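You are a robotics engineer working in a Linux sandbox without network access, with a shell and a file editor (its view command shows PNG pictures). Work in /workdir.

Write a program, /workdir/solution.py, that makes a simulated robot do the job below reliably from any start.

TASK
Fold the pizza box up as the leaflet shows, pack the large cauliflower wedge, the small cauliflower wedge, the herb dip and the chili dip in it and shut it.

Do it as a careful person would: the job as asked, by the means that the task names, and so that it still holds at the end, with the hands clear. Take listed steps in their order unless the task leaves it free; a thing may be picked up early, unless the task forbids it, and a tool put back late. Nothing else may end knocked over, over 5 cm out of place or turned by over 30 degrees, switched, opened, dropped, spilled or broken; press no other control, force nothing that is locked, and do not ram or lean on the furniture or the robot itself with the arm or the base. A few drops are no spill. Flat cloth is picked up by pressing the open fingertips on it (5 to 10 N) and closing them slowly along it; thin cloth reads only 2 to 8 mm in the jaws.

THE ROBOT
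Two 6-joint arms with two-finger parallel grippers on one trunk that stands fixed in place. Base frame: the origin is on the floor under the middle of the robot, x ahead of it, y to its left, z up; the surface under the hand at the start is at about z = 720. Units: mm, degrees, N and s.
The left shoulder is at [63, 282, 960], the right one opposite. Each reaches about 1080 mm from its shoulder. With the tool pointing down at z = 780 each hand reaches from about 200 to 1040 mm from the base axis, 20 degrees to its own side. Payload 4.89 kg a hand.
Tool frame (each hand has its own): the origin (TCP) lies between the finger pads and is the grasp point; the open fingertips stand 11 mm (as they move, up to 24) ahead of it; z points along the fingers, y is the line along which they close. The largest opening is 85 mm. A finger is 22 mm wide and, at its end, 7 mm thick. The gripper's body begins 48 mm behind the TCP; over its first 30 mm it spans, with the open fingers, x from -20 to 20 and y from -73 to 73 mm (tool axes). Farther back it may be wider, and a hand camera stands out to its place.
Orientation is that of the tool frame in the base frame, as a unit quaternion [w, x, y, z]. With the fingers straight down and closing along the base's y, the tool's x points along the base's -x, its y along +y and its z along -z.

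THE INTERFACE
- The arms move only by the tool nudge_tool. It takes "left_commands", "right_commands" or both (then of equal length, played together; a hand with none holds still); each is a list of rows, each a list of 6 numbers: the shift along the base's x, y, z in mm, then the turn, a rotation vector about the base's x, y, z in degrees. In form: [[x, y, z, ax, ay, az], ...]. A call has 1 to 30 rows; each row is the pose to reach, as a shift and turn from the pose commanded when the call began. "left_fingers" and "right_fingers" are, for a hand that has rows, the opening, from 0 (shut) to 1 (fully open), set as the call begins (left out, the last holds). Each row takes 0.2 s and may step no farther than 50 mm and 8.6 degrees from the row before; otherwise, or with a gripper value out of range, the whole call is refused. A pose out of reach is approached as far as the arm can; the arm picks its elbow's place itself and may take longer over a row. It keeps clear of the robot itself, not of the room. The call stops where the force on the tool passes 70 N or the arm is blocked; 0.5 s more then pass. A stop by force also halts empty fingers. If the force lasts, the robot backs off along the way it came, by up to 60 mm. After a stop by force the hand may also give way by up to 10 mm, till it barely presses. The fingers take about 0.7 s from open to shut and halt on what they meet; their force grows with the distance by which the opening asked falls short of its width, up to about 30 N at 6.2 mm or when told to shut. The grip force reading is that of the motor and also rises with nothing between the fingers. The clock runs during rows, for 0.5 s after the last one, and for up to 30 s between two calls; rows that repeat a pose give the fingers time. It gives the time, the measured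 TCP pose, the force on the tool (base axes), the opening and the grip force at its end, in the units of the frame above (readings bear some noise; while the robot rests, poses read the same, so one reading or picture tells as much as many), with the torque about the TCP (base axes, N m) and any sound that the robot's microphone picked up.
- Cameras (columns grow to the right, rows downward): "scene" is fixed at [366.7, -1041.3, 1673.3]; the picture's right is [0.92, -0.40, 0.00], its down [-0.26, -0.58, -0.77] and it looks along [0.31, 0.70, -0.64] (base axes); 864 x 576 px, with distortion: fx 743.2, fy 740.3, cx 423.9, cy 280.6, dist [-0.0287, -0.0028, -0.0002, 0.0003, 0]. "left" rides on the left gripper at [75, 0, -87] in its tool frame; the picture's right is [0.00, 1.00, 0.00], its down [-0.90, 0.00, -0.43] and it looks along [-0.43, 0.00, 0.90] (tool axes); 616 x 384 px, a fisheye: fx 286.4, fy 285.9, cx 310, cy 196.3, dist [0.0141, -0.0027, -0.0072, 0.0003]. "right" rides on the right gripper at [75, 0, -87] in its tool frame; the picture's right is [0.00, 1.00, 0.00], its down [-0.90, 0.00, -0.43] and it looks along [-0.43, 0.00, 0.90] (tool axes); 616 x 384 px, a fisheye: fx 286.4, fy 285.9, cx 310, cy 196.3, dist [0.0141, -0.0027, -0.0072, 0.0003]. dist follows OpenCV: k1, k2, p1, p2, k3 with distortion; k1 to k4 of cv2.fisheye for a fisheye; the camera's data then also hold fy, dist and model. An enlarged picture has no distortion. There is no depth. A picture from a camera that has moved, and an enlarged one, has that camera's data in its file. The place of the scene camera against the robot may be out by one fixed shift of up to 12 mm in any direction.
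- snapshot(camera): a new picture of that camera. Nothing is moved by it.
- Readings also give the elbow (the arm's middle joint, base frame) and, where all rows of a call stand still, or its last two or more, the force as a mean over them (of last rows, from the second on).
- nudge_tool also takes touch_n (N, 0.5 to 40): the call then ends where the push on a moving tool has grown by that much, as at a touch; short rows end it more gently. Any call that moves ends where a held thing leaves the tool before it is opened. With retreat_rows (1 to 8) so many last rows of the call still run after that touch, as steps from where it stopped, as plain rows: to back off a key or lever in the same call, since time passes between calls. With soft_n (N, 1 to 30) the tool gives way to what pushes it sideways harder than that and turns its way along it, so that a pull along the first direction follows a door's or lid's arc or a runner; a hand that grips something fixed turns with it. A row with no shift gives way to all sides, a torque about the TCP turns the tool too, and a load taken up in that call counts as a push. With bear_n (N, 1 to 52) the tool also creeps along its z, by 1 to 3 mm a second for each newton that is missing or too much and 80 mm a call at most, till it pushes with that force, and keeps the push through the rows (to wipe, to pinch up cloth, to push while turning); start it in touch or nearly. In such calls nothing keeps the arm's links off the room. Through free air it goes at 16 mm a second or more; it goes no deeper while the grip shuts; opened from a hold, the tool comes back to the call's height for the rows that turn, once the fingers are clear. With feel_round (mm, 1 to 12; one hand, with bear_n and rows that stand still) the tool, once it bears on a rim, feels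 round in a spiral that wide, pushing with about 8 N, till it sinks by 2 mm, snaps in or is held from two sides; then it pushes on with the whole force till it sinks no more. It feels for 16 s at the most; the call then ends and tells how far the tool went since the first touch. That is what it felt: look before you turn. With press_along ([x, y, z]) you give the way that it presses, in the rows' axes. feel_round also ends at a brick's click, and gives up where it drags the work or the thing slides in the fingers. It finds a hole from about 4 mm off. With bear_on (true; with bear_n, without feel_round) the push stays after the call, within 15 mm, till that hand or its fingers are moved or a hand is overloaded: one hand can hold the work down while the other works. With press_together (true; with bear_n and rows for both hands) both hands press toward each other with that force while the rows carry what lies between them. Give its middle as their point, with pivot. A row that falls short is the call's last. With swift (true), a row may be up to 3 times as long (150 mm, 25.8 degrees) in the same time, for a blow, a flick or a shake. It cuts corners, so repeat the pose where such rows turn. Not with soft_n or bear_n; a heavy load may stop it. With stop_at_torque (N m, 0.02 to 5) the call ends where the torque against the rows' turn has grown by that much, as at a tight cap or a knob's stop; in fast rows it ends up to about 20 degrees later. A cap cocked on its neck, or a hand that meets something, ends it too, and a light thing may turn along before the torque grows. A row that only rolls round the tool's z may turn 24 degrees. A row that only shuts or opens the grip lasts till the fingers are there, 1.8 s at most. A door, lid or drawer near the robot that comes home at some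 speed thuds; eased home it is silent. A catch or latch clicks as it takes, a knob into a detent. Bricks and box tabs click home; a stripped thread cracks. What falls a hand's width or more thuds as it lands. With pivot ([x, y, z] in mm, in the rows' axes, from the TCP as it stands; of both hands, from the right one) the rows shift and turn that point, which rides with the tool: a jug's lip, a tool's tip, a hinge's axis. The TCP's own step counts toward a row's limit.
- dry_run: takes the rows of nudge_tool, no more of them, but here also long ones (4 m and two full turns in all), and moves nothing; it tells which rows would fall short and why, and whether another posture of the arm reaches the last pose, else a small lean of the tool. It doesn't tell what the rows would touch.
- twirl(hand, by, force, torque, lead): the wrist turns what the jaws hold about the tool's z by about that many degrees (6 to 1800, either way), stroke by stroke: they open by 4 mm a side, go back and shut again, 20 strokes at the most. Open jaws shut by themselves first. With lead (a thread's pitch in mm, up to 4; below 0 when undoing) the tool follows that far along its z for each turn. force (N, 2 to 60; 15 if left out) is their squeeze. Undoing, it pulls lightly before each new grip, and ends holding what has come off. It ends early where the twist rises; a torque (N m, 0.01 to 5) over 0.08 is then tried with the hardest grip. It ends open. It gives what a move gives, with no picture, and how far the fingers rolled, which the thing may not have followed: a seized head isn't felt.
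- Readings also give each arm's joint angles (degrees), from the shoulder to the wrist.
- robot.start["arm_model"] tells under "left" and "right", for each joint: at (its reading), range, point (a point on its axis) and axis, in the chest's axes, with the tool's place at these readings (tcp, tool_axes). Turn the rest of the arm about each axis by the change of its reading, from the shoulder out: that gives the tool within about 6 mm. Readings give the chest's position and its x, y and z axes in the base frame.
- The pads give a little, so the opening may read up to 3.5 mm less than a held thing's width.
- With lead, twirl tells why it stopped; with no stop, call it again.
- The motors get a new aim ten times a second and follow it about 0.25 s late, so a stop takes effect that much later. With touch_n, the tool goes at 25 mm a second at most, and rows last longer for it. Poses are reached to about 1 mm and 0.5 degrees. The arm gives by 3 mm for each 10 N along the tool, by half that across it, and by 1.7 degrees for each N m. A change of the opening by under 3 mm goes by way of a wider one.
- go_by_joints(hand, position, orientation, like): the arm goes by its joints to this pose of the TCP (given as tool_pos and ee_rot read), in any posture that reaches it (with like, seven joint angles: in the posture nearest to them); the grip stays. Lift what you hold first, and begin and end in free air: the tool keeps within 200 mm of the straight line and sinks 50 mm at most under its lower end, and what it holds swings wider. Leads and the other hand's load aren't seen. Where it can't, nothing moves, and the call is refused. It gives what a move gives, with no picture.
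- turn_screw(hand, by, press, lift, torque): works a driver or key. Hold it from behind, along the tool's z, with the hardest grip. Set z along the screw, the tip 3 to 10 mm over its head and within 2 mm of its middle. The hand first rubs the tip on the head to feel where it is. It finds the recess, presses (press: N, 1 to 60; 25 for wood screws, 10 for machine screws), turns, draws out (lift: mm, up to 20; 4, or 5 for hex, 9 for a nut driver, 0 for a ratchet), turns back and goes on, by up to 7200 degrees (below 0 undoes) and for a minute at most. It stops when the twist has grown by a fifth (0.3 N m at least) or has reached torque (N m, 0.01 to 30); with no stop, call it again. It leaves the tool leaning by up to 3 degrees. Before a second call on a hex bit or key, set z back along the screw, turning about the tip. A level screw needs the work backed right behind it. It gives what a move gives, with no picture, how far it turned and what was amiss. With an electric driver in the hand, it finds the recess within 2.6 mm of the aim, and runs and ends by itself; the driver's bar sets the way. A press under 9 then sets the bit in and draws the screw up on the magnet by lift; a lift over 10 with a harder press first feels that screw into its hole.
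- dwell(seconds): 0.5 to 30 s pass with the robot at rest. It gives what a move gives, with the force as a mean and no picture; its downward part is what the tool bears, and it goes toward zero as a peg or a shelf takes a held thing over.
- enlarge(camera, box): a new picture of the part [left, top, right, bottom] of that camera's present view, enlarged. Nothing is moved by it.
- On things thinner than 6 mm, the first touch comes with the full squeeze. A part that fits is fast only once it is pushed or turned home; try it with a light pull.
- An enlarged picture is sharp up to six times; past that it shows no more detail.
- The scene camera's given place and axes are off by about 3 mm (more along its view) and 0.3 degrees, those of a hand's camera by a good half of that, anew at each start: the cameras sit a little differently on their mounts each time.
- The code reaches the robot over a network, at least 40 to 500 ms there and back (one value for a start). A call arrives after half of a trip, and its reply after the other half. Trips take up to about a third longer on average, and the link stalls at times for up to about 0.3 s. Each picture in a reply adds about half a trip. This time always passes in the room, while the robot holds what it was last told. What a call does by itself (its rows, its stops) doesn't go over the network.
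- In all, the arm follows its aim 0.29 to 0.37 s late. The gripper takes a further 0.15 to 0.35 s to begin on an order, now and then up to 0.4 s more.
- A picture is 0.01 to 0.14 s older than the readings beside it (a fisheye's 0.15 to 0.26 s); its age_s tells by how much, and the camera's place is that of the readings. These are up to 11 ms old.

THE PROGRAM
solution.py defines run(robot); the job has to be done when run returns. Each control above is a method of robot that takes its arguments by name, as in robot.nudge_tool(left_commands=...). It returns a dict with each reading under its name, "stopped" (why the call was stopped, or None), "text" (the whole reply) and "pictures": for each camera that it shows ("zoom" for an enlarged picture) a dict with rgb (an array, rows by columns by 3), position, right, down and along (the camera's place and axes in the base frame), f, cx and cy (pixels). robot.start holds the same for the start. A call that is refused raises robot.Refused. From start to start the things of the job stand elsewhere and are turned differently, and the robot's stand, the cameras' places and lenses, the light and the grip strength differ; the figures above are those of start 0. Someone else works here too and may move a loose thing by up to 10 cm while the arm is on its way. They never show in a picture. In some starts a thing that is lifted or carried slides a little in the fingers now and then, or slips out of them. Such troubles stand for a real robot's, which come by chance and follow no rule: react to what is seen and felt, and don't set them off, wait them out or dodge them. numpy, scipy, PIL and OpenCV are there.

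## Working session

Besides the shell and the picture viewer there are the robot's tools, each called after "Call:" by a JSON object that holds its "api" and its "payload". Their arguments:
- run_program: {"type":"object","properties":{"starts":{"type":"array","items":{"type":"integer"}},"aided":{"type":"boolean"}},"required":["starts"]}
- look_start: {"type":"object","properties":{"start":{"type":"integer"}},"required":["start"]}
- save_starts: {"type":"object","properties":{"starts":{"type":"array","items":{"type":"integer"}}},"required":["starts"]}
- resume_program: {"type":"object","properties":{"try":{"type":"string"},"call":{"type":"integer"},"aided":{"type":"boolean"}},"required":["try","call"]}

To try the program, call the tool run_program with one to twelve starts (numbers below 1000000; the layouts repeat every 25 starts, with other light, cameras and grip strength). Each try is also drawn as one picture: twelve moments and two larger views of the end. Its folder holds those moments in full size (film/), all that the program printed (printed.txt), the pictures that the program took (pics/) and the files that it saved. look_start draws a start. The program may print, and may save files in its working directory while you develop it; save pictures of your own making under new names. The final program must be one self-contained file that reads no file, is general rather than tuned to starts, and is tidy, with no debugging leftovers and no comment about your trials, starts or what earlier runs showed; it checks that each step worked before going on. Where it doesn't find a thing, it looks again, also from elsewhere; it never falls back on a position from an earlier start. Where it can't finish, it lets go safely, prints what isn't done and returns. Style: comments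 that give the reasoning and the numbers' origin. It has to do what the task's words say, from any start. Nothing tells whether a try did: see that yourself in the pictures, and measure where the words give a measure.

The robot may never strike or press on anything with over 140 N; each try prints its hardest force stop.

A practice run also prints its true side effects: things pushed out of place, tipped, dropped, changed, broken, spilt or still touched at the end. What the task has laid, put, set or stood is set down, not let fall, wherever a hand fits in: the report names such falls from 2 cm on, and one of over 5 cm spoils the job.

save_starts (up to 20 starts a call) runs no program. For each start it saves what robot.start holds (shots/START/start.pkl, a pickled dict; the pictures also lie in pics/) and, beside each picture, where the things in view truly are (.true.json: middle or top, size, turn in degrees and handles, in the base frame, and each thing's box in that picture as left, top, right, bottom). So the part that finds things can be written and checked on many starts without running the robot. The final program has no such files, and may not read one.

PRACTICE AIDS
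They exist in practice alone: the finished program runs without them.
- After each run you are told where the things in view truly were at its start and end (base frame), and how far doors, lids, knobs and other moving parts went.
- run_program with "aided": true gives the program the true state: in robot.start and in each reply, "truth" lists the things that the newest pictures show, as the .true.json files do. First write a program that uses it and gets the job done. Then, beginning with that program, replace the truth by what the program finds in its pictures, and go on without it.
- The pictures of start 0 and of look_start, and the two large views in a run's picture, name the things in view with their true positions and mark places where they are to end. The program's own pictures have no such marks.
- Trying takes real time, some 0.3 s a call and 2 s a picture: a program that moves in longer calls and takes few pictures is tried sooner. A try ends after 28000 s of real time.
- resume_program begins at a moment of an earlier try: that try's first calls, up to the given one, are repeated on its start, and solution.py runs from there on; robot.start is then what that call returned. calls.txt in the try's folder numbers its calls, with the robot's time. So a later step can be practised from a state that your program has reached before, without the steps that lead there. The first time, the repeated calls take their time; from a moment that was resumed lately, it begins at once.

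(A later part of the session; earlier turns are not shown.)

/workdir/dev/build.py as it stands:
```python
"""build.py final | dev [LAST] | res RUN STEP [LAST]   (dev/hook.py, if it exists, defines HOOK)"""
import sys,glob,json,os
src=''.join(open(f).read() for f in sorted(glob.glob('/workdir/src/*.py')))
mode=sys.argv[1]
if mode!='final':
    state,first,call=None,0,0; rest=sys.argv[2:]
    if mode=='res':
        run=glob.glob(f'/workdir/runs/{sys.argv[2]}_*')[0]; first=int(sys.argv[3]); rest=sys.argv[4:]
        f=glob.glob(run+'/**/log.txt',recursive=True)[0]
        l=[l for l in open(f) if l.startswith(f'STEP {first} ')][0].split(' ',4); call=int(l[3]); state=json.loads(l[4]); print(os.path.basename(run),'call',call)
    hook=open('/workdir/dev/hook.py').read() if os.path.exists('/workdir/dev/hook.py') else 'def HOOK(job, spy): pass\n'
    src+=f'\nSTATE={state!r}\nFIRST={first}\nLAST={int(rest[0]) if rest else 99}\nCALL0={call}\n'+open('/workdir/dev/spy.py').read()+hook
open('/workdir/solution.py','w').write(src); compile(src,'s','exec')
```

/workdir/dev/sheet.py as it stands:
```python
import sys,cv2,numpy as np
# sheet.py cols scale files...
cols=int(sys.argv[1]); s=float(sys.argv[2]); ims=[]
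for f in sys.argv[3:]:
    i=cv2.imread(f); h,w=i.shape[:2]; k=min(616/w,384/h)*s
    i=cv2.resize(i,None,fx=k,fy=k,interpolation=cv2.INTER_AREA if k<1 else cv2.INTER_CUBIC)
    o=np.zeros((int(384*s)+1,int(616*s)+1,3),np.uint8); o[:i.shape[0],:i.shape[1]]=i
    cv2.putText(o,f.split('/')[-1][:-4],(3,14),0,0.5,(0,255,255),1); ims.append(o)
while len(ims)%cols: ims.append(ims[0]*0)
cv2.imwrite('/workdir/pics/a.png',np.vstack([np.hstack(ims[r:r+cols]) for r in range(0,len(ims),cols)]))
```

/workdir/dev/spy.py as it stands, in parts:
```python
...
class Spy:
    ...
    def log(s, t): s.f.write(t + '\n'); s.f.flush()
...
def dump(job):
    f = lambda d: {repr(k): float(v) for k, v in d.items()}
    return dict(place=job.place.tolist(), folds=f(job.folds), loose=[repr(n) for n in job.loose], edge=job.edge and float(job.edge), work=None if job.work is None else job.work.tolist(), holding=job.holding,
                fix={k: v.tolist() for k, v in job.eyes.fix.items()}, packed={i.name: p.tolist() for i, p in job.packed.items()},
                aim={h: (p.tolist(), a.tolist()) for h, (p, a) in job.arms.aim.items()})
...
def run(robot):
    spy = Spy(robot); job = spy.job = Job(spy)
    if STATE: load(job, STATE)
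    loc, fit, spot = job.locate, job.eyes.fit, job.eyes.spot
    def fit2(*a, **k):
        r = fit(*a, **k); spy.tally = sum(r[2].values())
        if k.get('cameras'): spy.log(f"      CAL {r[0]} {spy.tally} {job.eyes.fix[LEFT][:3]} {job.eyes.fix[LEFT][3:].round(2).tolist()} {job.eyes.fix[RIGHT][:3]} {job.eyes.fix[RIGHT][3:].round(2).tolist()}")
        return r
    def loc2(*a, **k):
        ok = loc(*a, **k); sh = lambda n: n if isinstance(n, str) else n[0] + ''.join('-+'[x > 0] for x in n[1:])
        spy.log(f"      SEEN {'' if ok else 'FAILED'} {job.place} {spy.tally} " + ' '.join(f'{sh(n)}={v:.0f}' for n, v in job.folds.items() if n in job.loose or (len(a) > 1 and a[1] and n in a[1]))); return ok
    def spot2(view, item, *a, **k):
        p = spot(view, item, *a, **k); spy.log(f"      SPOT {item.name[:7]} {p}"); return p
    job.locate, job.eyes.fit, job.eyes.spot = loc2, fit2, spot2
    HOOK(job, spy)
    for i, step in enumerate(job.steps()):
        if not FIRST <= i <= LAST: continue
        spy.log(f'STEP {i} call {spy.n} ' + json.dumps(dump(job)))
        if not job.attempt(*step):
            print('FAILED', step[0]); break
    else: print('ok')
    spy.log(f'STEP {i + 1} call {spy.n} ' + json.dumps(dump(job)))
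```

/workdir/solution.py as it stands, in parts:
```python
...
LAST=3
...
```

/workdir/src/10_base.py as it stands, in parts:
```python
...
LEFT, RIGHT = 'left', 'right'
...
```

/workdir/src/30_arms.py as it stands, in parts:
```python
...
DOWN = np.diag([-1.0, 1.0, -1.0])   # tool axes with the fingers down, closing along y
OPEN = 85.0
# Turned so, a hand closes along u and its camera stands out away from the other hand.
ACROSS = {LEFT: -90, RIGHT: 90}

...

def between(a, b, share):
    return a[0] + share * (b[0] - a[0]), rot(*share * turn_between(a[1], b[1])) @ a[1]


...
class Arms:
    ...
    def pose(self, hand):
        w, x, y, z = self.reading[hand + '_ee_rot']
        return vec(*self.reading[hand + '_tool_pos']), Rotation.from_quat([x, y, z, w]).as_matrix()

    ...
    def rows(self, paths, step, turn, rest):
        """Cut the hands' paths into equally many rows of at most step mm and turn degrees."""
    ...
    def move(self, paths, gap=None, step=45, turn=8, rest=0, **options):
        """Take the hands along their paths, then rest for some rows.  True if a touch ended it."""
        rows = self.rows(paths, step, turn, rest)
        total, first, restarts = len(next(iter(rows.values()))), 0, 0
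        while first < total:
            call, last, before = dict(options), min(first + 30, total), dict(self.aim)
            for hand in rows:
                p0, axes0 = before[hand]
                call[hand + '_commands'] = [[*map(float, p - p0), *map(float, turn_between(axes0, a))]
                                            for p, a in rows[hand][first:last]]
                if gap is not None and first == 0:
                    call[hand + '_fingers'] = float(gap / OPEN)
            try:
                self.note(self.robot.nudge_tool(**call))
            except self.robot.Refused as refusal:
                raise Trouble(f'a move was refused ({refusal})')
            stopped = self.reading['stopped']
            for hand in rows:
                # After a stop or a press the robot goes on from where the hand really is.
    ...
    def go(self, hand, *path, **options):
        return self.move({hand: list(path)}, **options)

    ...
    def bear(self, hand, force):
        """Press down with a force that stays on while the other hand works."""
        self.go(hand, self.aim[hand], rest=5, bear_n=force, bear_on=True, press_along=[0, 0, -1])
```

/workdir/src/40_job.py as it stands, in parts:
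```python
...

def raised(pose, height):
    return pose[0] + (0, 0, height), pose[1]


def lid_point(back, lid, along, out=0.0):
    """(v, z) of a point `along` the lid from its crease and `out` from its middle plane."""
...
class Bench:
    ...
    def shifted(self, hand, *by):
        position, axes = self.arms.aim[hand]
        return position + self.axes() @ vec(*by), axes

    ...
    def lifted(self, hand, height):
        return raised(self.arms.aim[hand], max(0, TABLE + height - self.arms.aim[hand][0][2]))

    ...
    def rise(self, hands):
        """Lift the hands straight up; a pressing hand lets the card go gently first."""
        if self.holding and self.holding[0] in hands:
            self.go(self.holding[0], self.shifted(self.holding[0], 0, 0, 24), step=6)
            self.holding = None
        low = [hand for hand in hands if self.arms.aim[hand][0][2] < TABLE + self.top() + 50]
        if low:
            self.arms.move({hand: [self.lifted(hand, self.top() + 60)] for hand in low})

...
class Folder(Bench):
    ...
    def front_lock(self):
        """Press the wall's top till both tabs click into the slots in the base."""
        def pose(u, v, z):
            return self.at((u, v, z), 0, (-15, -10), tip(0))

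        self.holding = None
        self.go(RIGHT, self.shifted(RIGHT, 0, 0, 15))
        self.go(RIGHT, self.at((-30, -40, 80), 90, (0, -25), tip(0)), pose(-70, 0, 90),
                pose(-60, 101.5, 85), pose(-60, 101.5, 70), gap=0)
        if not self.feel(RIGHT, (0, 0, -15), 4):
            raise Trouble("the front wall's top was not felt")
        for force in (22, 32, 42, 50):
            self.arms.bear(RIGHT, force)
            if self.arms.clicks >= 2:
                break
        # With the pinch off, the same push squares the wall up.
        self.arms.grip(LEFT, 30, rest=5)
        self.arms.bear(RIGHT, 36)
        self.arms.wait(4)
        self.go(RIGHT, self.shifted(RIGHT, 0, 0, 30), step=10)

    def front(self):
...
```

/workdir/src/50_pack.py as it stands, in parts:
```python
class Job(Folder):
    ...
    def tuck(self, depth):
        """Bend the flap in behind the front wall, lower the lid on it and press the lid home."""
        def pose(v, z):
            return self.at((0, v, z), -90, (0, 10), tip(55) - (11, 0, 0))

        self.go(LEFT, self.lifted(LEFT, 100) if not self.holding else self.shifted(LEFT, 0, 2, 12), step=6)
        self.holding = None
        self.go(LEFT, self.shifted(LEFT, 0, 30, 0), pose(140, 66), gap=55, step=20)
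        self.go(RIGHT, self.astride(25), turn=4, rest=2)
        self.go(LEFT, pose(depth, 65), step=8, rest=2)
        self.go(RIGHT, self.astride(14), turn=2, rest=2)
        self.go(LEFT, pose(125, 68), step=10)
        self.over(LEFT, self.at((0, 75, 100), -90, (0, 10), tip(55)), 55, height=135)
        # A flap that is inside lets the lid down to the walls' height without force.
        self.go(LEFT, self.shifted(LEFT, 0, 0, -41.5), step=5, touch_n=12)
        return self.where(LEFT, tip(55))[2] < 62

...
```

View /workdir/runs/047_start8/film.png

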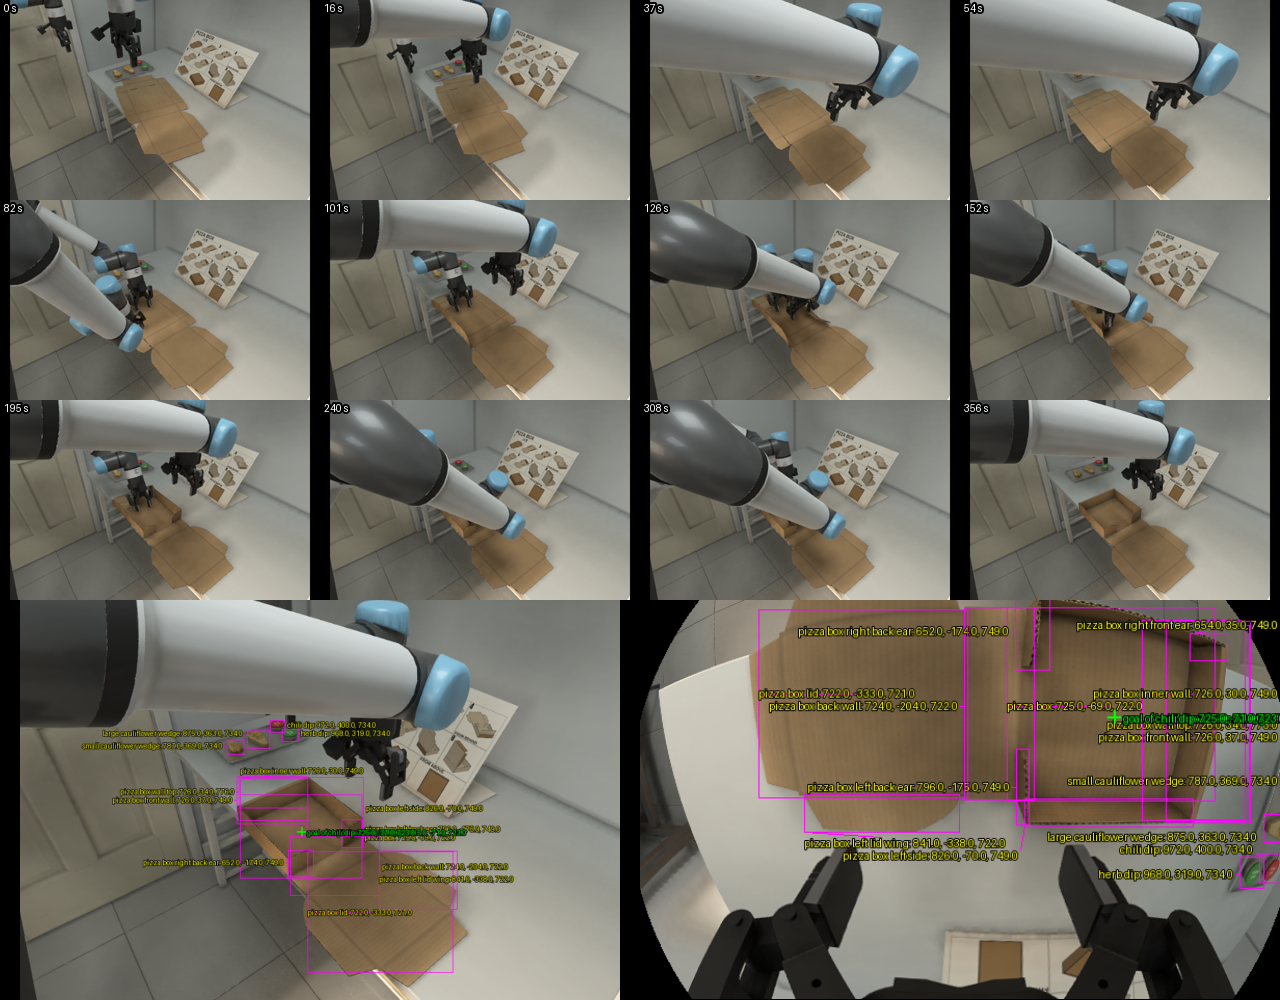

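```bash
cd /workdir; python3 - <<'E'
p='src/30_arms.py'; s=open(p).read()
s=s.replace('''            for hand in rows:
                # After a stop or a press the robot goes on from where the hand really is.
                measured = stopped or 'bear_n' in options
                self.aim[hand] = self.pose(hand) if measured else rows[hand][last - 1]
''','''            for hand in rows:
                # After a stop the robot goes on from where the hand really is.
                self.aim[hand] = self.pose(hand) if stopped else rows[hand][last - 1]
''')
s=s.replace('''        self.go(hand, self.aim[hand], rest=5, bear_n=force, bear_on=True, press_along=[0, 0, -1])
''','''        self.go(hand, self.aim[hand], rest=5, bear_n=force, bear_on=True, press_along=[0, 0, -1])
        self.aim[hand] = raised(self.pose(hand), -GIVE * force)

    def unload(self, hand):
        """Ease a press off, till the fingers are 8 mm above the card."""
        self.go(hand, raised(self.pose(hand), 8), step=6, rest=2)
''')
s=s.replace('''OPEN = 85.0
''','''OPEN = 85.0
GIVE = 0.52   # mm by which a pressing hand's aim lies below it, per newton, as measured
''')
s=s.replace('''def between(a, b, share):''','''def raised(pose, height):
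    return pose[0] + (0, 0, height), pose[1]


def between(a, b, share):''')
open(p,'w').write(s)
p='src/40_job.py'; s=open(p).read()
s=s.replace('''def raised(pose, height):
    return pose[0] + (0, 0, height), pose[1]


''','')
s=s.replace("""            self.go(self.holding[0], self.shifted(self.holding[0], 0, 0, 24), step=6)
""","""            self.arms.unload(self.holding[0])
""")
s=s.replace("""        self.go(RIGHT, self.shifted(RIGHT, 0, 0, 15))
""","""        self.arms.unload(RIGHT)
""")
s=s.replace("""        self.go(RIGHT, self.shifted(RIGHT, 0, 0, 30), step=10)
""","""        self.arms.unload(RIGHT)
""")
open(p,'w').write(s)
p='src/50_pack.py'; s=open(p).read()
s=s.replace("""        self.go(LEFT, self.lifted(LEFT, 100) if not self.holding else self.shifted(LEFT, 0, 2, 12), step=6)
        self.holding = None
""","""        if self.holding:
            self.arms.unload(LEFT)
            self.holding = None
""")
open(p,'w').write(s)
E
python3 dev/build.py res 047 4 6
```

```text
Traceback (most recent call last):
  File "/workdir/dev/build.py", line 10, in <module>
    l=[l for l in open(f) if l.startswith(f'STEP {first} ')][0].split(' ',4); call=int(l[3]); state=json.loads(l[4]); print(os.path.basename(run),'call',call)
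      ~~~~~~~~~~~~~~~~~~~~~~~~~~~~~~~~~~~~~~~~~~~~~~~~~~~~~~^^^
IndexError: list index out of range
```

```bash
cd /workdir; sed -i 's/^STEP 11 call/STEP 4 call/' runs/047_start8/log.txt; python3 - <<'E'
p='dev/spy.py'; s=open(p).read()
s=s.replace("""    else: print('ok')
    spy.log(f'STEP {i + 1} call {spy.n} ' + json.dumps(dump(job)))""","""    else:
        print('ok'); spy.log(f'STEP {min(i, LAST) + 1} call {spy.n} ' + json.dumps(dump(job)))""")
open(p,'w').write(s)
E
python3 dev/build.py res 047 4 9; tail -3 runs/047_start8/calls.txt
```

```text
047_start8 call 142
140 355.4 s nudge_tool
141 355.7 s snapshot
142 356.2 s snapshot
```

Call:
{"api": "resume_program", "payload": {"try": "047_start8", "call": 142, "aided": true}}

```text
start 8: the program ran to its end; ended at 679 s after 149 calls; force stops 0; side effects: none; picture: runs/048_start8/film.png
truly, at the start (base frame, mm): pizza box middle [807.0, 50.0, 721.0], turned 164.0 degrees; large cauliflower wedge middle [875.0, 363.0, 734.0], turned 87.0 degrees; pizza box inside top [807.0, 48.0, 723.0], turned 164.0 degrees; small cauliflower wedge middle [787.0, 369.0, 734.0], turned -93.0 degrees; herb dip middle [968.0, 319.0, 734.0], turned 87.0 degrees; chili dip middle [972.0, 400.0, 734.0], turned 87.0 degrees; pizza box right lid wing middle [620.0, -174.0, 721.0], turned to 0.0 degrees (shut 90.0, open 0.0); pizza box right back ear middle [647.0, -42.0, 721.0], turned to 0.0 degrees (shut 90.0, open 0.0); pizza box right front ear middle [720.0, 213.0, 721.0], turned to -0.0 degrees (shut 90.0, open 0.0); door lever middle [539.0, 722.0, 1021.0], turned to -0.0 degrees (shut 0.0, open 40.0); pizza box lid middle [735.0, -203.0, 721.0], turned to 0.0 degrees (shut 90.0, open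 0.0); pizza box back wall middle [771.0, -79.0, 721.0], turned to -0.0 degrees (shut 90.0, open 0.0); pizza box right side middle [683.0, 85.0, 721.0], turned to 0.0 degrees (shut 90.0, open 0.0); pizza box lid flap middle [701.0, -323.0, 721.0], turned to 0.0 degrees (shut 90.0, open 0.0); small sheet pan middle [880.0, 364.0, 725.0], turned 87.0 degrees; pizza box inner wall middle [861.0, 238.0, 721.0], turned to -0.0 degrees (shut 90.0, open 0.0)
truly, at the end (base frame, mm): pizza box middle [728.0, -69.0, 721.0], turned 179.0 degrees; large cauliflower wedge middle [692.0, -43.0, 733.0], turned 88.0 degrees; pizza box inside top [728.0, -71.0, 723.0], turned 179.0 degrees; small cauliflower wedge middle [767.0, -40.0, 733.0], turned -90.0 degrees; herb dip middle [691.0, -128.0, 733.0], turned 87.0 degrees; chili dip middle [972.0, 400.0, 734.0], turned 87.0 degrees; small sheet pan middle [880.0, 364.0, 725.0], turned 87.0 degrees; pizza box lid flap middle [723.0, -444.0, 748.0], turned to 62.3 degrees (shut 90.0, open 0.0); pizza box left lid wing middle [820.0, -337.0, 746.0], turned to 95.7 degrees (shut 90.0, open 0.0); pizza box lid middle [725.0, -332.0, 725.0], turned to 1.7 degrees (shut 90.0, open 0.0); pizza box right lid wing middle [630.0, -334.0, 747.0], turned to 94.6 degrees (shut 90.0, open 0.0); pizza box back wall middle [727.0, -203.0, 722.0], turned to 0.0 degrees (shut 90.0, open 0.0); pizza box left back ear middle [799.0, -175.0, 749.0], turned to 86.3 degrees (shut 90.0, open 0.0); pizza box right back ear middle [655.0, -173.0, 749.0], turned to 86.3 degrees (shut 90.0, open 0.0); pizza box left front ear middle [802.0, 33.0, 749.0], turned to 89.6 degrees (shut 90.0, open 0.0); pizza box left side middle [830.0, -70.0, 749.0], turned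 to 89.8 degrees (shut 90.0, open 0.0)
truly, parts that move: pizza box right lid wing turns from 90 (shut) to 0 (open) degrees: 0 at the start, 0 to 159.7 on the way, 94.6 at the end; pizza box right back ear turns from 90 (shut) to 0 (open) degrees: 0 at the start, -24.4 to 146.9 on the way, 86.3 at the end; pizza box right front ear turns from 90 (shut) to 0 (open) degrees: -0 at the start, -24.4 to 149.8 on the way, 89.6 at the end; door lever turns from 0 (shut) to 40 (open) degrees: -0 at the start, -0 to -0 on the way, -0 at the end; pizza box lid turns from 90 (shut) to 0 (open) degrees: 0 at the start, -0.2 to 25 on the way, 1.7 at the end; pizza box back wall turns from 90 (shut) to 0 (open) degrees: -0 at the start, -1.3 to 81.6 on the way, 0 at the end; pizza box right side turns from 90 (shut) to 0 (open) degrees: 0 at the start, 0 to 145.1 on the way, 89.8 at the end; pizza box lid flap turns from 90 (shut) to 0 (open) degrees: 0 at the start, 0 to 107.7 on the way, 62.3 at the end
Could not pack the chili dip: it has been moved.
Could not pack the chili dip: it has been moved.
Could not pack the chili dip: it has been moved.
Could not pack the chili dip: it has been moved.
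Could not pack the chili dip: it has been moved.
Could not pack the chili dip: it has been moved.
FAILED pack the chili dip
```

```bash
cd /workdir; cut -c1-190 runs/048_start8/log.txt | grep -v '^STEP' | grep -v 'picture<' | head -175
```

```text
#143 357s hold<back_up R[39.3 -160.1 235.4] e[-1. -0.1 0.4] F[0.2 -0.3 0. ] g85.1 
#144 362s over<hold<back_up L[-0.8 53.9 34.4] e[-0.8 0.5 1.4] F[0.5 -0.9 -0.8] g55.1 
#145 364s feel<hold<back_up L[0. 54.5 25.5] e[0.  1.1 12.5] F[-0.7 -0.3 0.5] g55.1 TOUCH
#146 367s bear<hold<back_up L[1.5 54.5 24.2] e[1.5 1.1 -1.3] F[-8.3 -0.2 40.2] g58.4 
#147 369s look<hold<back_up R[38.9 -160.  235.3] e[-1.4 0.  0.3] F[0.1 0.1 0.3] g85.1 
      TRUE box [725.0, -69.0, 721.0] -1 tilt 0 | FW=89.5 IW=84.4 LBE=86.2 LFE=89.6 LS=89.8 RBE=86.2 RFE=89.6 RS=89.8 WT=94.8 large c([875.0, 363.0, 734.0], 87.0, 0) small c([787.0, 369.0, 73
      SEEN  [725.2 -69.2  -0.7] [256 257] 
#149 374s over<lift_edge<bend R[-1.4 -376.3  23. ] e[-1.4 -0.7 -0.3] F[0. -0.7 -0.3] g85.1 
#150 376s feel<lift_edge<bend R[-1.4 -375.5  12.8] e[-1.4 0.1 7.5] F[-0.8 0.8 1.6] g85.1 TOUCH
#151 377s lift_edge<bend<back_up R[-1.2 -369.2  12.7] e[-1.2 -0.6 0.9] F[-1.9 -6.  1.9] g85.1 
#152 378s lift_edge<bend<back_up R[-1. -369.  12.7] e[-1. -1.9 0.9] F[-0.1 -8.4 1.7] g85.8 
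#153 381s lift_edge<bend<back_up R[-0. -355.  44.1] e[-0. -2.4 2.3] F[2.3 -9.6 3.9] g85.8 
#154 383s bend<back_up R[-0.6 -374.  16.3] e[-0.6 0.6 1. ] F[-1.1 0.6 -0.3] g85.0 
#155 387s bend<back_up R[-0.6 -335.7  46.7] e[-0.6 -1.3 0.5] F[0.6 -3.  0.4] g85.0 
#156 388s bend<back_up R[-0.3 -334.6  47. ] e[-0.3 -1.6 0.4] F[1.1 -3.1 1.6] g85.0 
#157 391s wait<bend<back_up
#158 393s bend<back_up R[-1.2 -378.  104. ] e[-1.2 0.1 0.7] F[-0.1 -0.5 -0.7] g85.0 
#159 394s rise<look<back_up R[-1.9 -377.1 119.4] e[-1.9 1. -0.6] F[0.3 -0.8 -0.2] g85.0 
#160 397s look<back_up R[40.7 -161.1 236.8] e[0.9 -1.1 1.8] F[0.2 0.3 -0.2] g85.0 
      TRUE box [726.0, -69.0, 721.0] -1 tilt 0 | 
      SEEN  [726.6 -68.5  -0.6] [258 259] flap=37
#162 402s over<pinch_flap<back_up R[-1.5 -432.4  53.6] e[-1.5 0.7 0.9] F[0.1 0.2 0. ] g30.0 
#163 404s pinch_flap<back_up R[-1. -404.9  32.9] e[-1.  0.  1.2] F[0.3 0. -0.5] g30.0 
#164 406s grip<pinch_flap<back_up R[-1. -405.6  32.6] e[-1. -0.7 0.9] F[1.1 -0.9 0.4] g2.9 
#165 411s carry_lid<back_up R[-1.9 -22.3 289.1] e[-1.9 -1.1 -0.5] F[4.6 -0.2 2.6] g2.9 
#166 416s carry_lid<back_up R[-0.6 -402.2  38.7] e[-0.6 -2.  1.5] F[-1.5 -2.2 2.8] g2.9 
#167 418s grip<drop_flap<back_up R[-0.4 -400.6  37.3] e[-0.4 -0.4 0.1] F[0.3 -0.5 -0.5] g39.9 
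#168 420s drop_flap<back_up R[-1.4 -443.9  76.5] e[-1.4 0.  1. ] F[-0.9 -0.3 0.3] g39.9 
#169 422s unload<rise<hold L[-1.4 54.3 29.3] e[-2.3 -0.1 -3.1] F[0.1 -0.6 0.9] g54.6 stopped in row 6 (left hand): the held thing left the tool; the commanded pose is now the measured one
#170 424s unload<rise<hold L[1.3 54. 32.7] e[0.3 -0.4 0.3] F[-0.5 -0.3 -0.5] g54.6 
#171 426s rise<hold<lid_parts L[0.3 53.6 121. ] e[-0.7 -0.8 1. ] F[0.1 -0.2 -1.2] g54.6 R[-1.3 -444.6 120. ] e[-1.3 -0.7 0. ] F[-0.5 -0.2 -0.3] g39.9 
#172 428s hold<lid_parts R[35.7 -331.9 234.3] e[-2.7 -0.9 -0.7] F[0.1 -0.4 -1. ] g84.8 
#173 432s over<hold<lid_parts L[ 0.6 -187.2  33.5] e[0.6 0.4 0.5] F[1.2 0.8 0.2] g54.6 
#174 434s feel<hold<lid_parts L[ 0.6 -187.9  25.9] e[0.6 -0.3 12.9] F[0.7 -0.1 -0.3] g54.6 TOUCH
#175 436s bear<hold<lid_parts L[ 1.6 -187.9  24.1] e[1.6 -0.3 -1.8] F[-5.4 3.1 39.5] g58.0 
#176 438s look<hold<lid_parts R[35.7 -331.2 235.4] e[-2.7 -0.2 0.4] F[-0.6 -0.1 -0.9] g84.8 
      TRUE box [727.0, -69.0, 722.0] 0 tilt 0 | LF=41.3
      SEEN  [727.4 -69.   -0.7] [223 312] flap=41
#178 444s over<bend<crease R[-114.1 -275.7  10.4] e[0.2 -0.7 0.7] F[0.1 0.1 -0.4] g84.8 
#179 448s bend<crease<lid_parts R[-24.7 -275.6  30.3] e[-0.5 -0.6 2.5] F[-1.1 -2.  5.4] g85.6 
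#180 449s bend<crease<lid_parts R[-23.6 -275.3  26.2] e[-0.7 -0.3 1.9] F[-1. -1.6 5.2] g85.6 
#181 456s wait<bend<crease
#182 458s bend<crease<lid_parts R[-74.1 -275.4 102.7] e[-1.4 -0.4 -0.6] F[-0.  0.1 0. ] g84.9 
#183 459s rise<look<crease R[-74.1 -275.8 118.4] e[-1.4 -0.8 -1.6] F[-0.2 0.6 -0.3] g84.9 
#184 463s look<crease<lid_parts R[37.3 -331.  235. ] e[-0.3 -0.  0. ] F[-0.1 -0. -0.1] g84.9 
      TRUE box [727.0, -69.0, 722.0] 0 tilt 0 | RLW=94.7
      SEEN  [727.4 -69.1  -0.6] [254 377] flap=41 wing-=98
#186 469s over<lift_edge<bend R[107.6 -275.7  22.6] e[-2.1 -0.7 -0.7] F[0. -0.2 -0.6] g84.9 
#187 471s feel<lift_edge<bend R[108. -276.  13.2] e[-1.7 -1.  7.9] F[-0.1 0.2 1.1] g84.9 TOUCH
#188 472s lift_edge<bend<crease R[102.5 -275.7  13.6] e[-0.2 -0.7 1.4] F[4.8 -1.1 -0.6] g85.1 
#189 474s lift_edge<bend<crease R[102.3 -275.8  14.1] e[1.1 -0.8 1.9] F[6.2 -0.2 -0.5] g85.1 
#190 475s lift_edge<bend<crease R[101.7 -275.9  14.3] e[2. -0.9 2.1] F[10.6 1.1 -1.1] g85.1 
#191 477s lift_edge<bend<crease R[101.1 -276.3  15.1] e[2.9 -1.3 2.9] F[14.3 -1.1 -0.4] g85.6 
#192 480s lift_edge<bend<crease R[86.1 -276.7  46.1] e[2.7 -1.7 3.6] F[9. -2.5 3.2] g85.6 
#193 482s bend<crease<lid_parts R[107. -274.8  15.1] e[-1.7 0.2 -0.2] F[-0.3 1.4 -0.1] g84.8 
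#194 485s bend<crease<lid_parts R[23.9 -274.9  30.6] e[-0.3 0.1 2.8] F[1.8 -0.8 3.3] g85.1 
#195 487s bend<crease<lid_parts R[22.1 -274.6  25.9] e[-0.8 0.4 1.9] F[0. 0. 5.5] g85.1 
#196 493s wait<bend<crease
#197 496s bend<crease<lid_parts R[71.1 -276.3 103.5] e[-1.6 -1.3 0.2] F[-0.5 0.2 0.5] g84.8 
#198 497s rise<look<crease R[71.1 -277.  119.9] e[-1.6 -2. -0.1] F[0.8 0.3 -0.4] g84.8 
#199 500s look<crease<lid_parts R[35.2 -332.3 235. ] e[-2.4 -1.3 0. ] F[-0.  0.8 0.5] g84.8 
      TRUE box [728.0, -69.0, 722.0] -1 tilt 0 | LLW=95.7
      SEEN  [728.5 -69.4  -1.5] [289 399] flap=40 wing-=101 wing+=93
#201 505s over<bend<crease R[-1.8 -377.7  18.5] e[-1.8 -2. -0.8] F[-0.  0.8 0.6] g84.8 
#202 509s bend<crease<lid_parts R[-1.7 -317.3  48. ] e[-1.7 -2.4 0.6] F[-1.1 -2.9 1.3] g85.4 
#203 510s bend<crease<lid_parts R[-1.7 -312.7  47. ] e[-1.7 -1.3 0.6] F[-2.2 -4.  1.9] g85.4 
#204 517s wait<bend<crease
#205 519s bend<crease<lid_parts R[-2.8 -365.5 103.8] e[-2.8 -0.4 0.5] F[-1.3 0.8 0. ] g84.9 
#206 520s rise<look<crease R[-2.6 -365.2 120.5] e[-2.6 -0.1 0.5] F[-0.3 0.3 0.1] g84.9 
#207 522s look<crease<lid_parts R[33.7 -332.6 236.2] e[-2.9 -1.6 1.2] F[0.6 0.5 -0.3] g84.9 
      TRUE box [728.0, -69.0, 722.0] -1 tilt 0 | LF=62.4
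      SEEN  [728.6 -69.   -1.3] [ 63 173] flap=63 wing-=100 wing+=94
#209 526s unload<rise<pack L[-0.1 -187.  27.7] e[-1.6 1. -4.4] F[1. -0.2 0.6] g54.7 stopped in row 7 (left hand): the held thing left the tool; the commanded pose is now the measured one
#210 528s unload<rise<pack L[ 0.9 -188.8  31.7] e[-0.7 -0.8 -0.4] F[0.2 -0.2 -1.3] g54.7 
#211 529s rise<pack L[ 3.7 -189.  120.5] e[2.1 -1.1 0.5] F[-0.5 -0.2 0. ] g54.5 
#212 531s pack R[33.6 -380.8 236.3] e[-2.8 -0.8 1.3] F[0.2 0.3 -0.8] g84.9 
#213 535s look<pack L[37.2 -18.3 234.4] e[0.8 1.7 -0.6] F[0.5 0.4 0.3] g85.3 
      TRUE box [728.0, -69.0, 721.0] -1 tilt 0 | 
      SEEN  [727.5 -68.3  -1.3] [274 324] flap=57 wing-=100 wing+=92
#215 539s survey<pack L[129.6 411.1 248.6] e[-0.4 1.1 -1.4] F[-0.  0.4 0.7] g85.3 
      TRUE box [728.0, -69.0, 721.0] -1 tilt 0 | Ld=1.6 small s([880.0, 364.0, 725.0], 87.0, 0)
      SPOT large c [873.9 363.4  88.5]
      SPOT small c [785.7 367.1 264. ]
      SPOT herb di [967.9 318.3   0. ]
      SPOT chili d [971.6 400.9   0. ]
#217 542s over<pick<pack L[135.5 449.9 118.2] e[-0.7 -1.1 0.1] F[-0.2 -0.2 0.1] g85.3 
#218 544s wait<pick<pack
      TRUE box [728.0, -69.0, 721.0] -1 tilt 0 | 
      SPOT large c [873.9 363.4  88.5]
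#220 547s pick<pack L[137.3 450.5 54.3] e[1. -0.6 0.2] F[0.3 0. -0.1] g68.2 
#221 549s pick<pack L[137.3 451.7 28. ] e[1.  0.6 -0.1] F[-0.1 1.  0.1] g68.2 
#222 552s grip<pick<pack L[137.3 451.6 28.4] e[1. 0.5 0.3] F[-0.7 0.8 2.3] g51.3 
#223 558s pack L[-37.2 42.8 105.7] e[-1.2 0.8 0.3] F[-0.3 -0.5 -1.2] g51.3 
#224 560s set_down<pack L[-36.1 42.1 49.6] e[-0.1 0. -0.8] F[0.5 -0.1 -0.6] g51.3 
#225 562s set_down<pack L[-35.8 42.  27.2] e[0.2 -0.1 9.8] F[0. -0.5 1. ] g51.3 TOUCH
#226 565s grip<set_down<pack L[-35.8 42.  27.2] e[0.2 -0.1 -0. ] F[-0.7 0.2 -0.5] g60.0 
#227 566s set_down<pack L[-36.9 42.7 107.2] e[-0.9 0.6 -0. ] F[-0.2 0.6 0.6] g60.0 
#228 568s rise<look<pack L[-36.3 42.1 120.1] e[-0.3 0.  0.1] F[-0.  0.4 0.7] g60.0 
#229 570s look<pack L[1.1 20.3 233.6] e[1.1 0.3 -1.4] F[-0.3 -0.4 -0.9] g84.7 
      TRUE box [728.0, -69.0, 721.0] -1 tilt 0 |  large c([692.0, -43.0, 733.0], 88.0, 0)
      SEEN  [728.  -67.5  -0.7] [290 300] flap=30 wing-=96 wing+=97
      SPOT large c [692.3 -42.   87. ]
#231 574s survey<pack L[130.3 412.3 250.4] e[0.3 2.3 0.4] F[0.8 0.7 0.5] g84.7 
      TRUE box [728.0, -69.0, 721.0] -1 tilt 0 | 
      SPOT small c [786.8 366.5 267. ]
      SPOT herb di [968.3 317.9   0. ]
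      SPOT chili d [972. 402.   0.]
#233 577s over<pick<pack L[54. 423.2 119.6] e[1.1 1.1 -0.4] F[0.6 0.5 0.8] g84.7 
#234 578s wait<pick<pack
      TRUE box [728.0, -69.0, 721.0] -1 tilt 0 | 
      SPOT small c [786.8 366.5 267. ]
#236 581s pick<pack L[53.4 422.6 54.5] e[0.5 0.5 -1.5] F[-0.5 -0.1 0. ] g56.0 
#237 583s pick<pack L[53.6 422.3 29.6] e[0.7 0.2 -0.4] F[0.2 0.1 -0.3] g56.0 
#238 586s grip<pick<pack L[53.7 422.3 30.1] e[0.8 0.2 0.1] F[-0.5 0.8 1.7] g40.0 
#239 592s pack L[38.6 13.5 105.9] e[0.6 0.1 -1.2] F[-0.3 0.3 0.4] g40.0 
#240 593s set_down<pack L[39.1 13.7 51.9] e[1.1 0.3 -0.2] F[0.3 -0.6 -0.9] g40.0 
#241 596s set_down<pack L[38.9 13.4 29.2] e[0.9 -0. 10.1] F[-0.2 0.1 0. ] g40.0 TOUCH
#242 598s grip<set_down<pack L[38.9 13.4 29.2] e[0.9 -0. -0. ] F[0. -1.1 0.1] g47.4 
#243 600s set_down<pack L[38.2 15.1 109.8] e[0.2 1.7 0.6] F[0.4 0.3 -0.7] g47.4 
#244 601s rise<look<pack L[38.3 15.1 120.5] e[0.3 1.7 0.5] F[-0.4 -0.1 0.3] g47.4 
#245 603s look<pack L[-0.8 19.2 235.3] e[-0.8 -0.8 0.3] F[-1.1 -0.7 -0.1] g85.2 
      TRUE box [728.0, -69.0, 721.0] -1 tilt 0 |  small c([767.0, -40.0, 733.0], -90.0, 0)
      SEEN  [727.8 -67.5  -0.7] [285 292] flap=32 wing-=96 wing+=97
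      SPOT small c [766.1 -40.9 265.5]
#247 607s survey<pack L[130.3 408. 250.9] e[0.3 -2.  0.9] F[-0.7 0.3 0.4] g85.2 
      TRUE box [728.0, -69.0, 721.0] -1 tilt 0 | 
      SPOT herb di [968.1 317.9   0. ]
      SPOT chili d [971.8 402.    0. ]
#249 610s over<pick<pack L[236.4 385.4 122.3] e[0.7 -2.7 -1.1] F[0.9 0.5 0.5] g85.2 
#250 611s wait<pick<pack
      TRUE box [728.0, -69.0, 721.0] -1 tilt 0 | 
      SPOT herb di [968.1 317.9   0. ]
#252 614s pick<pack L[236.6 388.3 59.8] e[0.9 0.2 0.4] F[0.7 -0.2 0. ] g66.7 
#253 616s pick<pack L[236.1 387.7 33.5] e[0.4 -0.4 0.1] F[-0.6 -0.4 0.4] g66.7 
#254 619s grip<pick<pack L[236.2 387.7 33.9] e[0.5 -0.4 0.5] F[0.5 0.1 1. ] g51.7 
#255 626s pack L[-34.7 -63.1 111.2] e[1.3 -1.1 0.3] F[-0.2 0.1 -0.1] g51.7 
#256 628s set_down<pack L[-34.9 -61.7 55.6] e[1.1 0.3 -0.3] F[0.6 0.5 0.2] g51.7 
#257 630s set_down<pack L[-36.1 -62.4 32.8] e[-0.1 -0.4 9.9] F[-0.4 -0.6 1. ] g51.7 TOUCH
#258 632s grip<set_down<pack L[-36.1 -62.4 32.8] e[-0.1 -0.4 -0. ] F[0.4 -1.2 0.2] g59.9 
#259 634s set_down<pack L[-36.1 -61.8 111.5] e[-0.1 0.2 -1.3] F[-0.3 -0.4 -0.2] g59.9 
#260 636s look<pack L[-1.1 19.7 233.9] e[-1.1 -0.3 -1.1] F[-0.4 0.5 0.2] g85.1 
      TRUE box [728.0, -69.0, 721.0] -1 tilt 0 |  herb di([691.0, -128.0, 733.0], 87.0, 0)
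      SEEN  [728.1 -67.4  -0.7] [285 298] flap=27 wing-=96 wing+=97
      SPOT herb di [ 690.3 -128.9    0. ]
#262 640s survey<pack L[130.1 411.1 251. ] e[0.1 1.1 1. ] F[0.1 0.1 0.4] g85.1 
      TRUE box [728.0, -69.0, 721.0] -1 tilt 0 | 
      SPOT chili d [972.  402.2   0. ]
#264 643s over<pick<pack L[237.3 472. 123.9] e[-0.8 -0.5 0.5] F[-0.4 -1.2 0.1] g85.1 
#265 645s wait<pick<pack
      TRUE box [728.0, -69.0, 721.0] -1 tilt 0 | 
      SPOT chili d None
#267 647s survey<pack L[130.8 408.4 250.9] e[0.8 -1.6 0.9] F[-0.2 -0.8 0.4] g85.1 
      TRUE box [728.0, -69.0, 721.0] -1 tilt 0 | 
      SPOT chili d [972.  402.2   0. ]
#269 650s over<pick<pack L[238.7 472.2 122.5] e[0.6 -0.4 -0.9] F[0.5 0.1 0.5] g85.1 
#270 651s wait<pick<pack
      TRUE box [728.0, -69.0, 721.0] -1 tilt 0 | 
      SPOT chili d None
#272 654s survey<pack L[131. 413.2 249.7] e[1.  3.2 -0.3] F[-0.4 -0.2 0.3] g85.1 
      TRUE box [728.0, -69.0, 721.0] -1 tilt 0 | 
      SPOT chili d [972.  402.2   0. ]
#274 657s over<pick<pack L[239.9 472. 122. ] e[1.8 -0.5 -1.4] F[-0.2 -0.2 0.3] g85.1 
#275 658s wait<pick<pack
      TRUE box [728.0, -69.0, 721.0] -1 tilt 0 | 
      SPOT chili d None
#277 661s survey<pack L[130.8 410.8 248.8] e[0.8 0.8 -1.2] F[-0.2 0.2 -0.1] g85.1 
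      TRUE box [728.0, -69.0, 721.0] -1 tilt 0 | 
      SPOT chili d [972.  402.2   0. ]
#279 664s over<pick<pack L[236.8 473.3 124.2] e[-1.3 0.8 0.8] F[1. 0.5 0.4] g85.1 
#280 665s wait<pick<pack
      TRUE box [728.0, -69.0, 721.0] -1 tilt 0 | 
      SPOT chili d None
#282 668s survey<pack L[131.1 409. 248.9] e[1.1 -1. -1.1] F[0.6 0.3 -0.7] g85.1 
      TRUE box [728.0, -69.0, 721.0] -1 tilt 0 | 
      SPOT chili d [972.  402.2   0. ]
```

View /workdir/runs/048_start8/film.png

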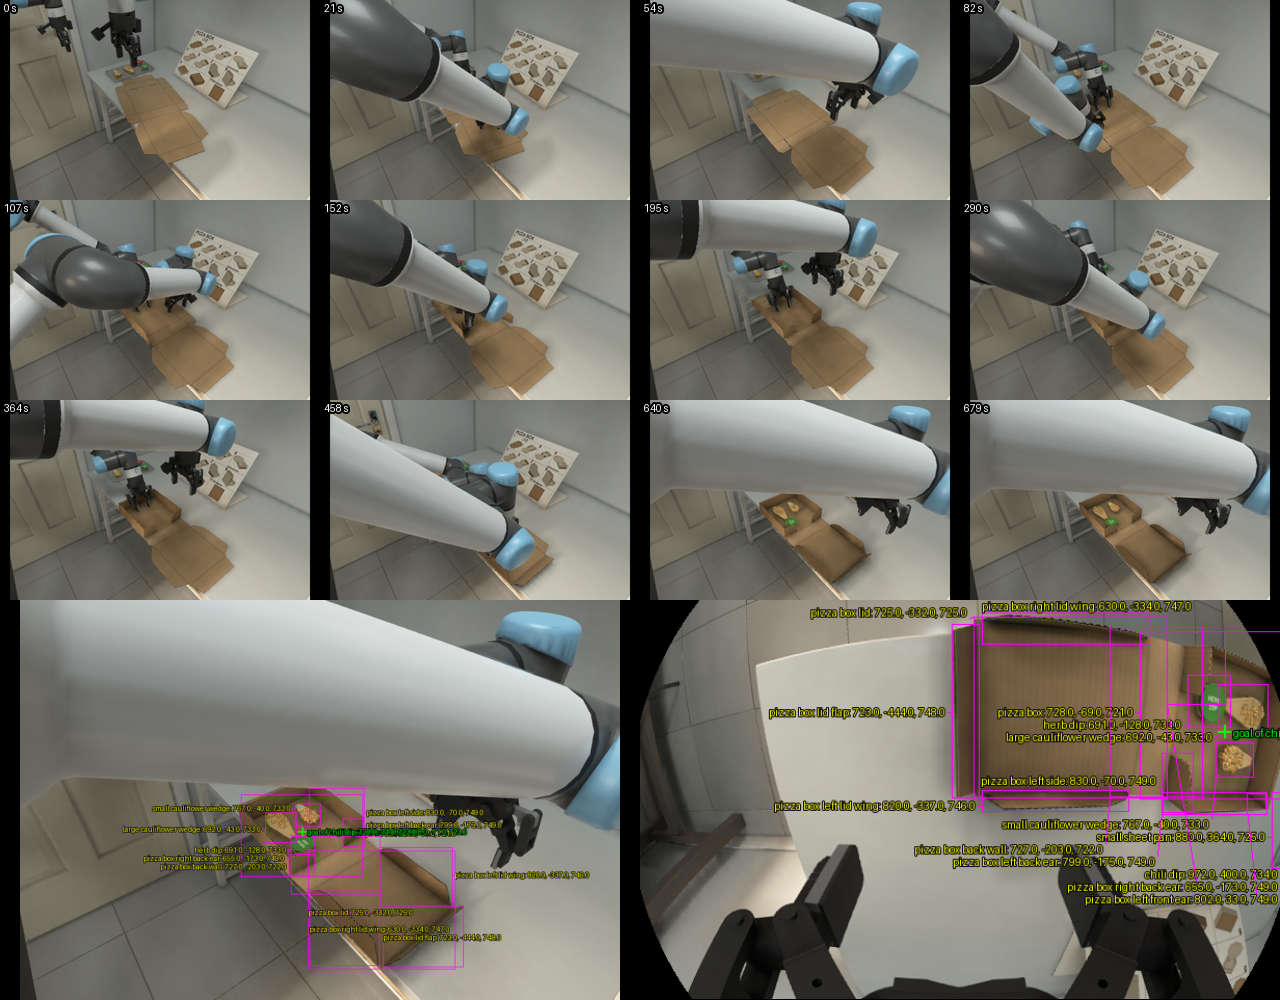

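```bash
cd /workdir; ls runs/048_start8/pics | grep png | tail -32 | tr '\n' ' '; cd runs/048_start8/pics; f=$(ls *left.png | tail -4); echo $f; python3 /workdir/dev/sheet.py 2 1 $f
```

```text
180_right.png 187_right.png 201_right.png 219_right.png 228_right.png 244_right.png 253_right.png 259_left.png 261_left.png 264_left.png 276_left.png 278_left.png 282_left.png 293_left.png 295_left.png 299_left.png 309_left.png 312_left.png 315_left.png 317_left.png 320_left.png 322_left.png 325_left.png 327_left.png 330_left.png 332_left.png 335_left.png 338_left.png 341_left.png 332_left.png 335_left.png 338_left.png 341_left.png
```

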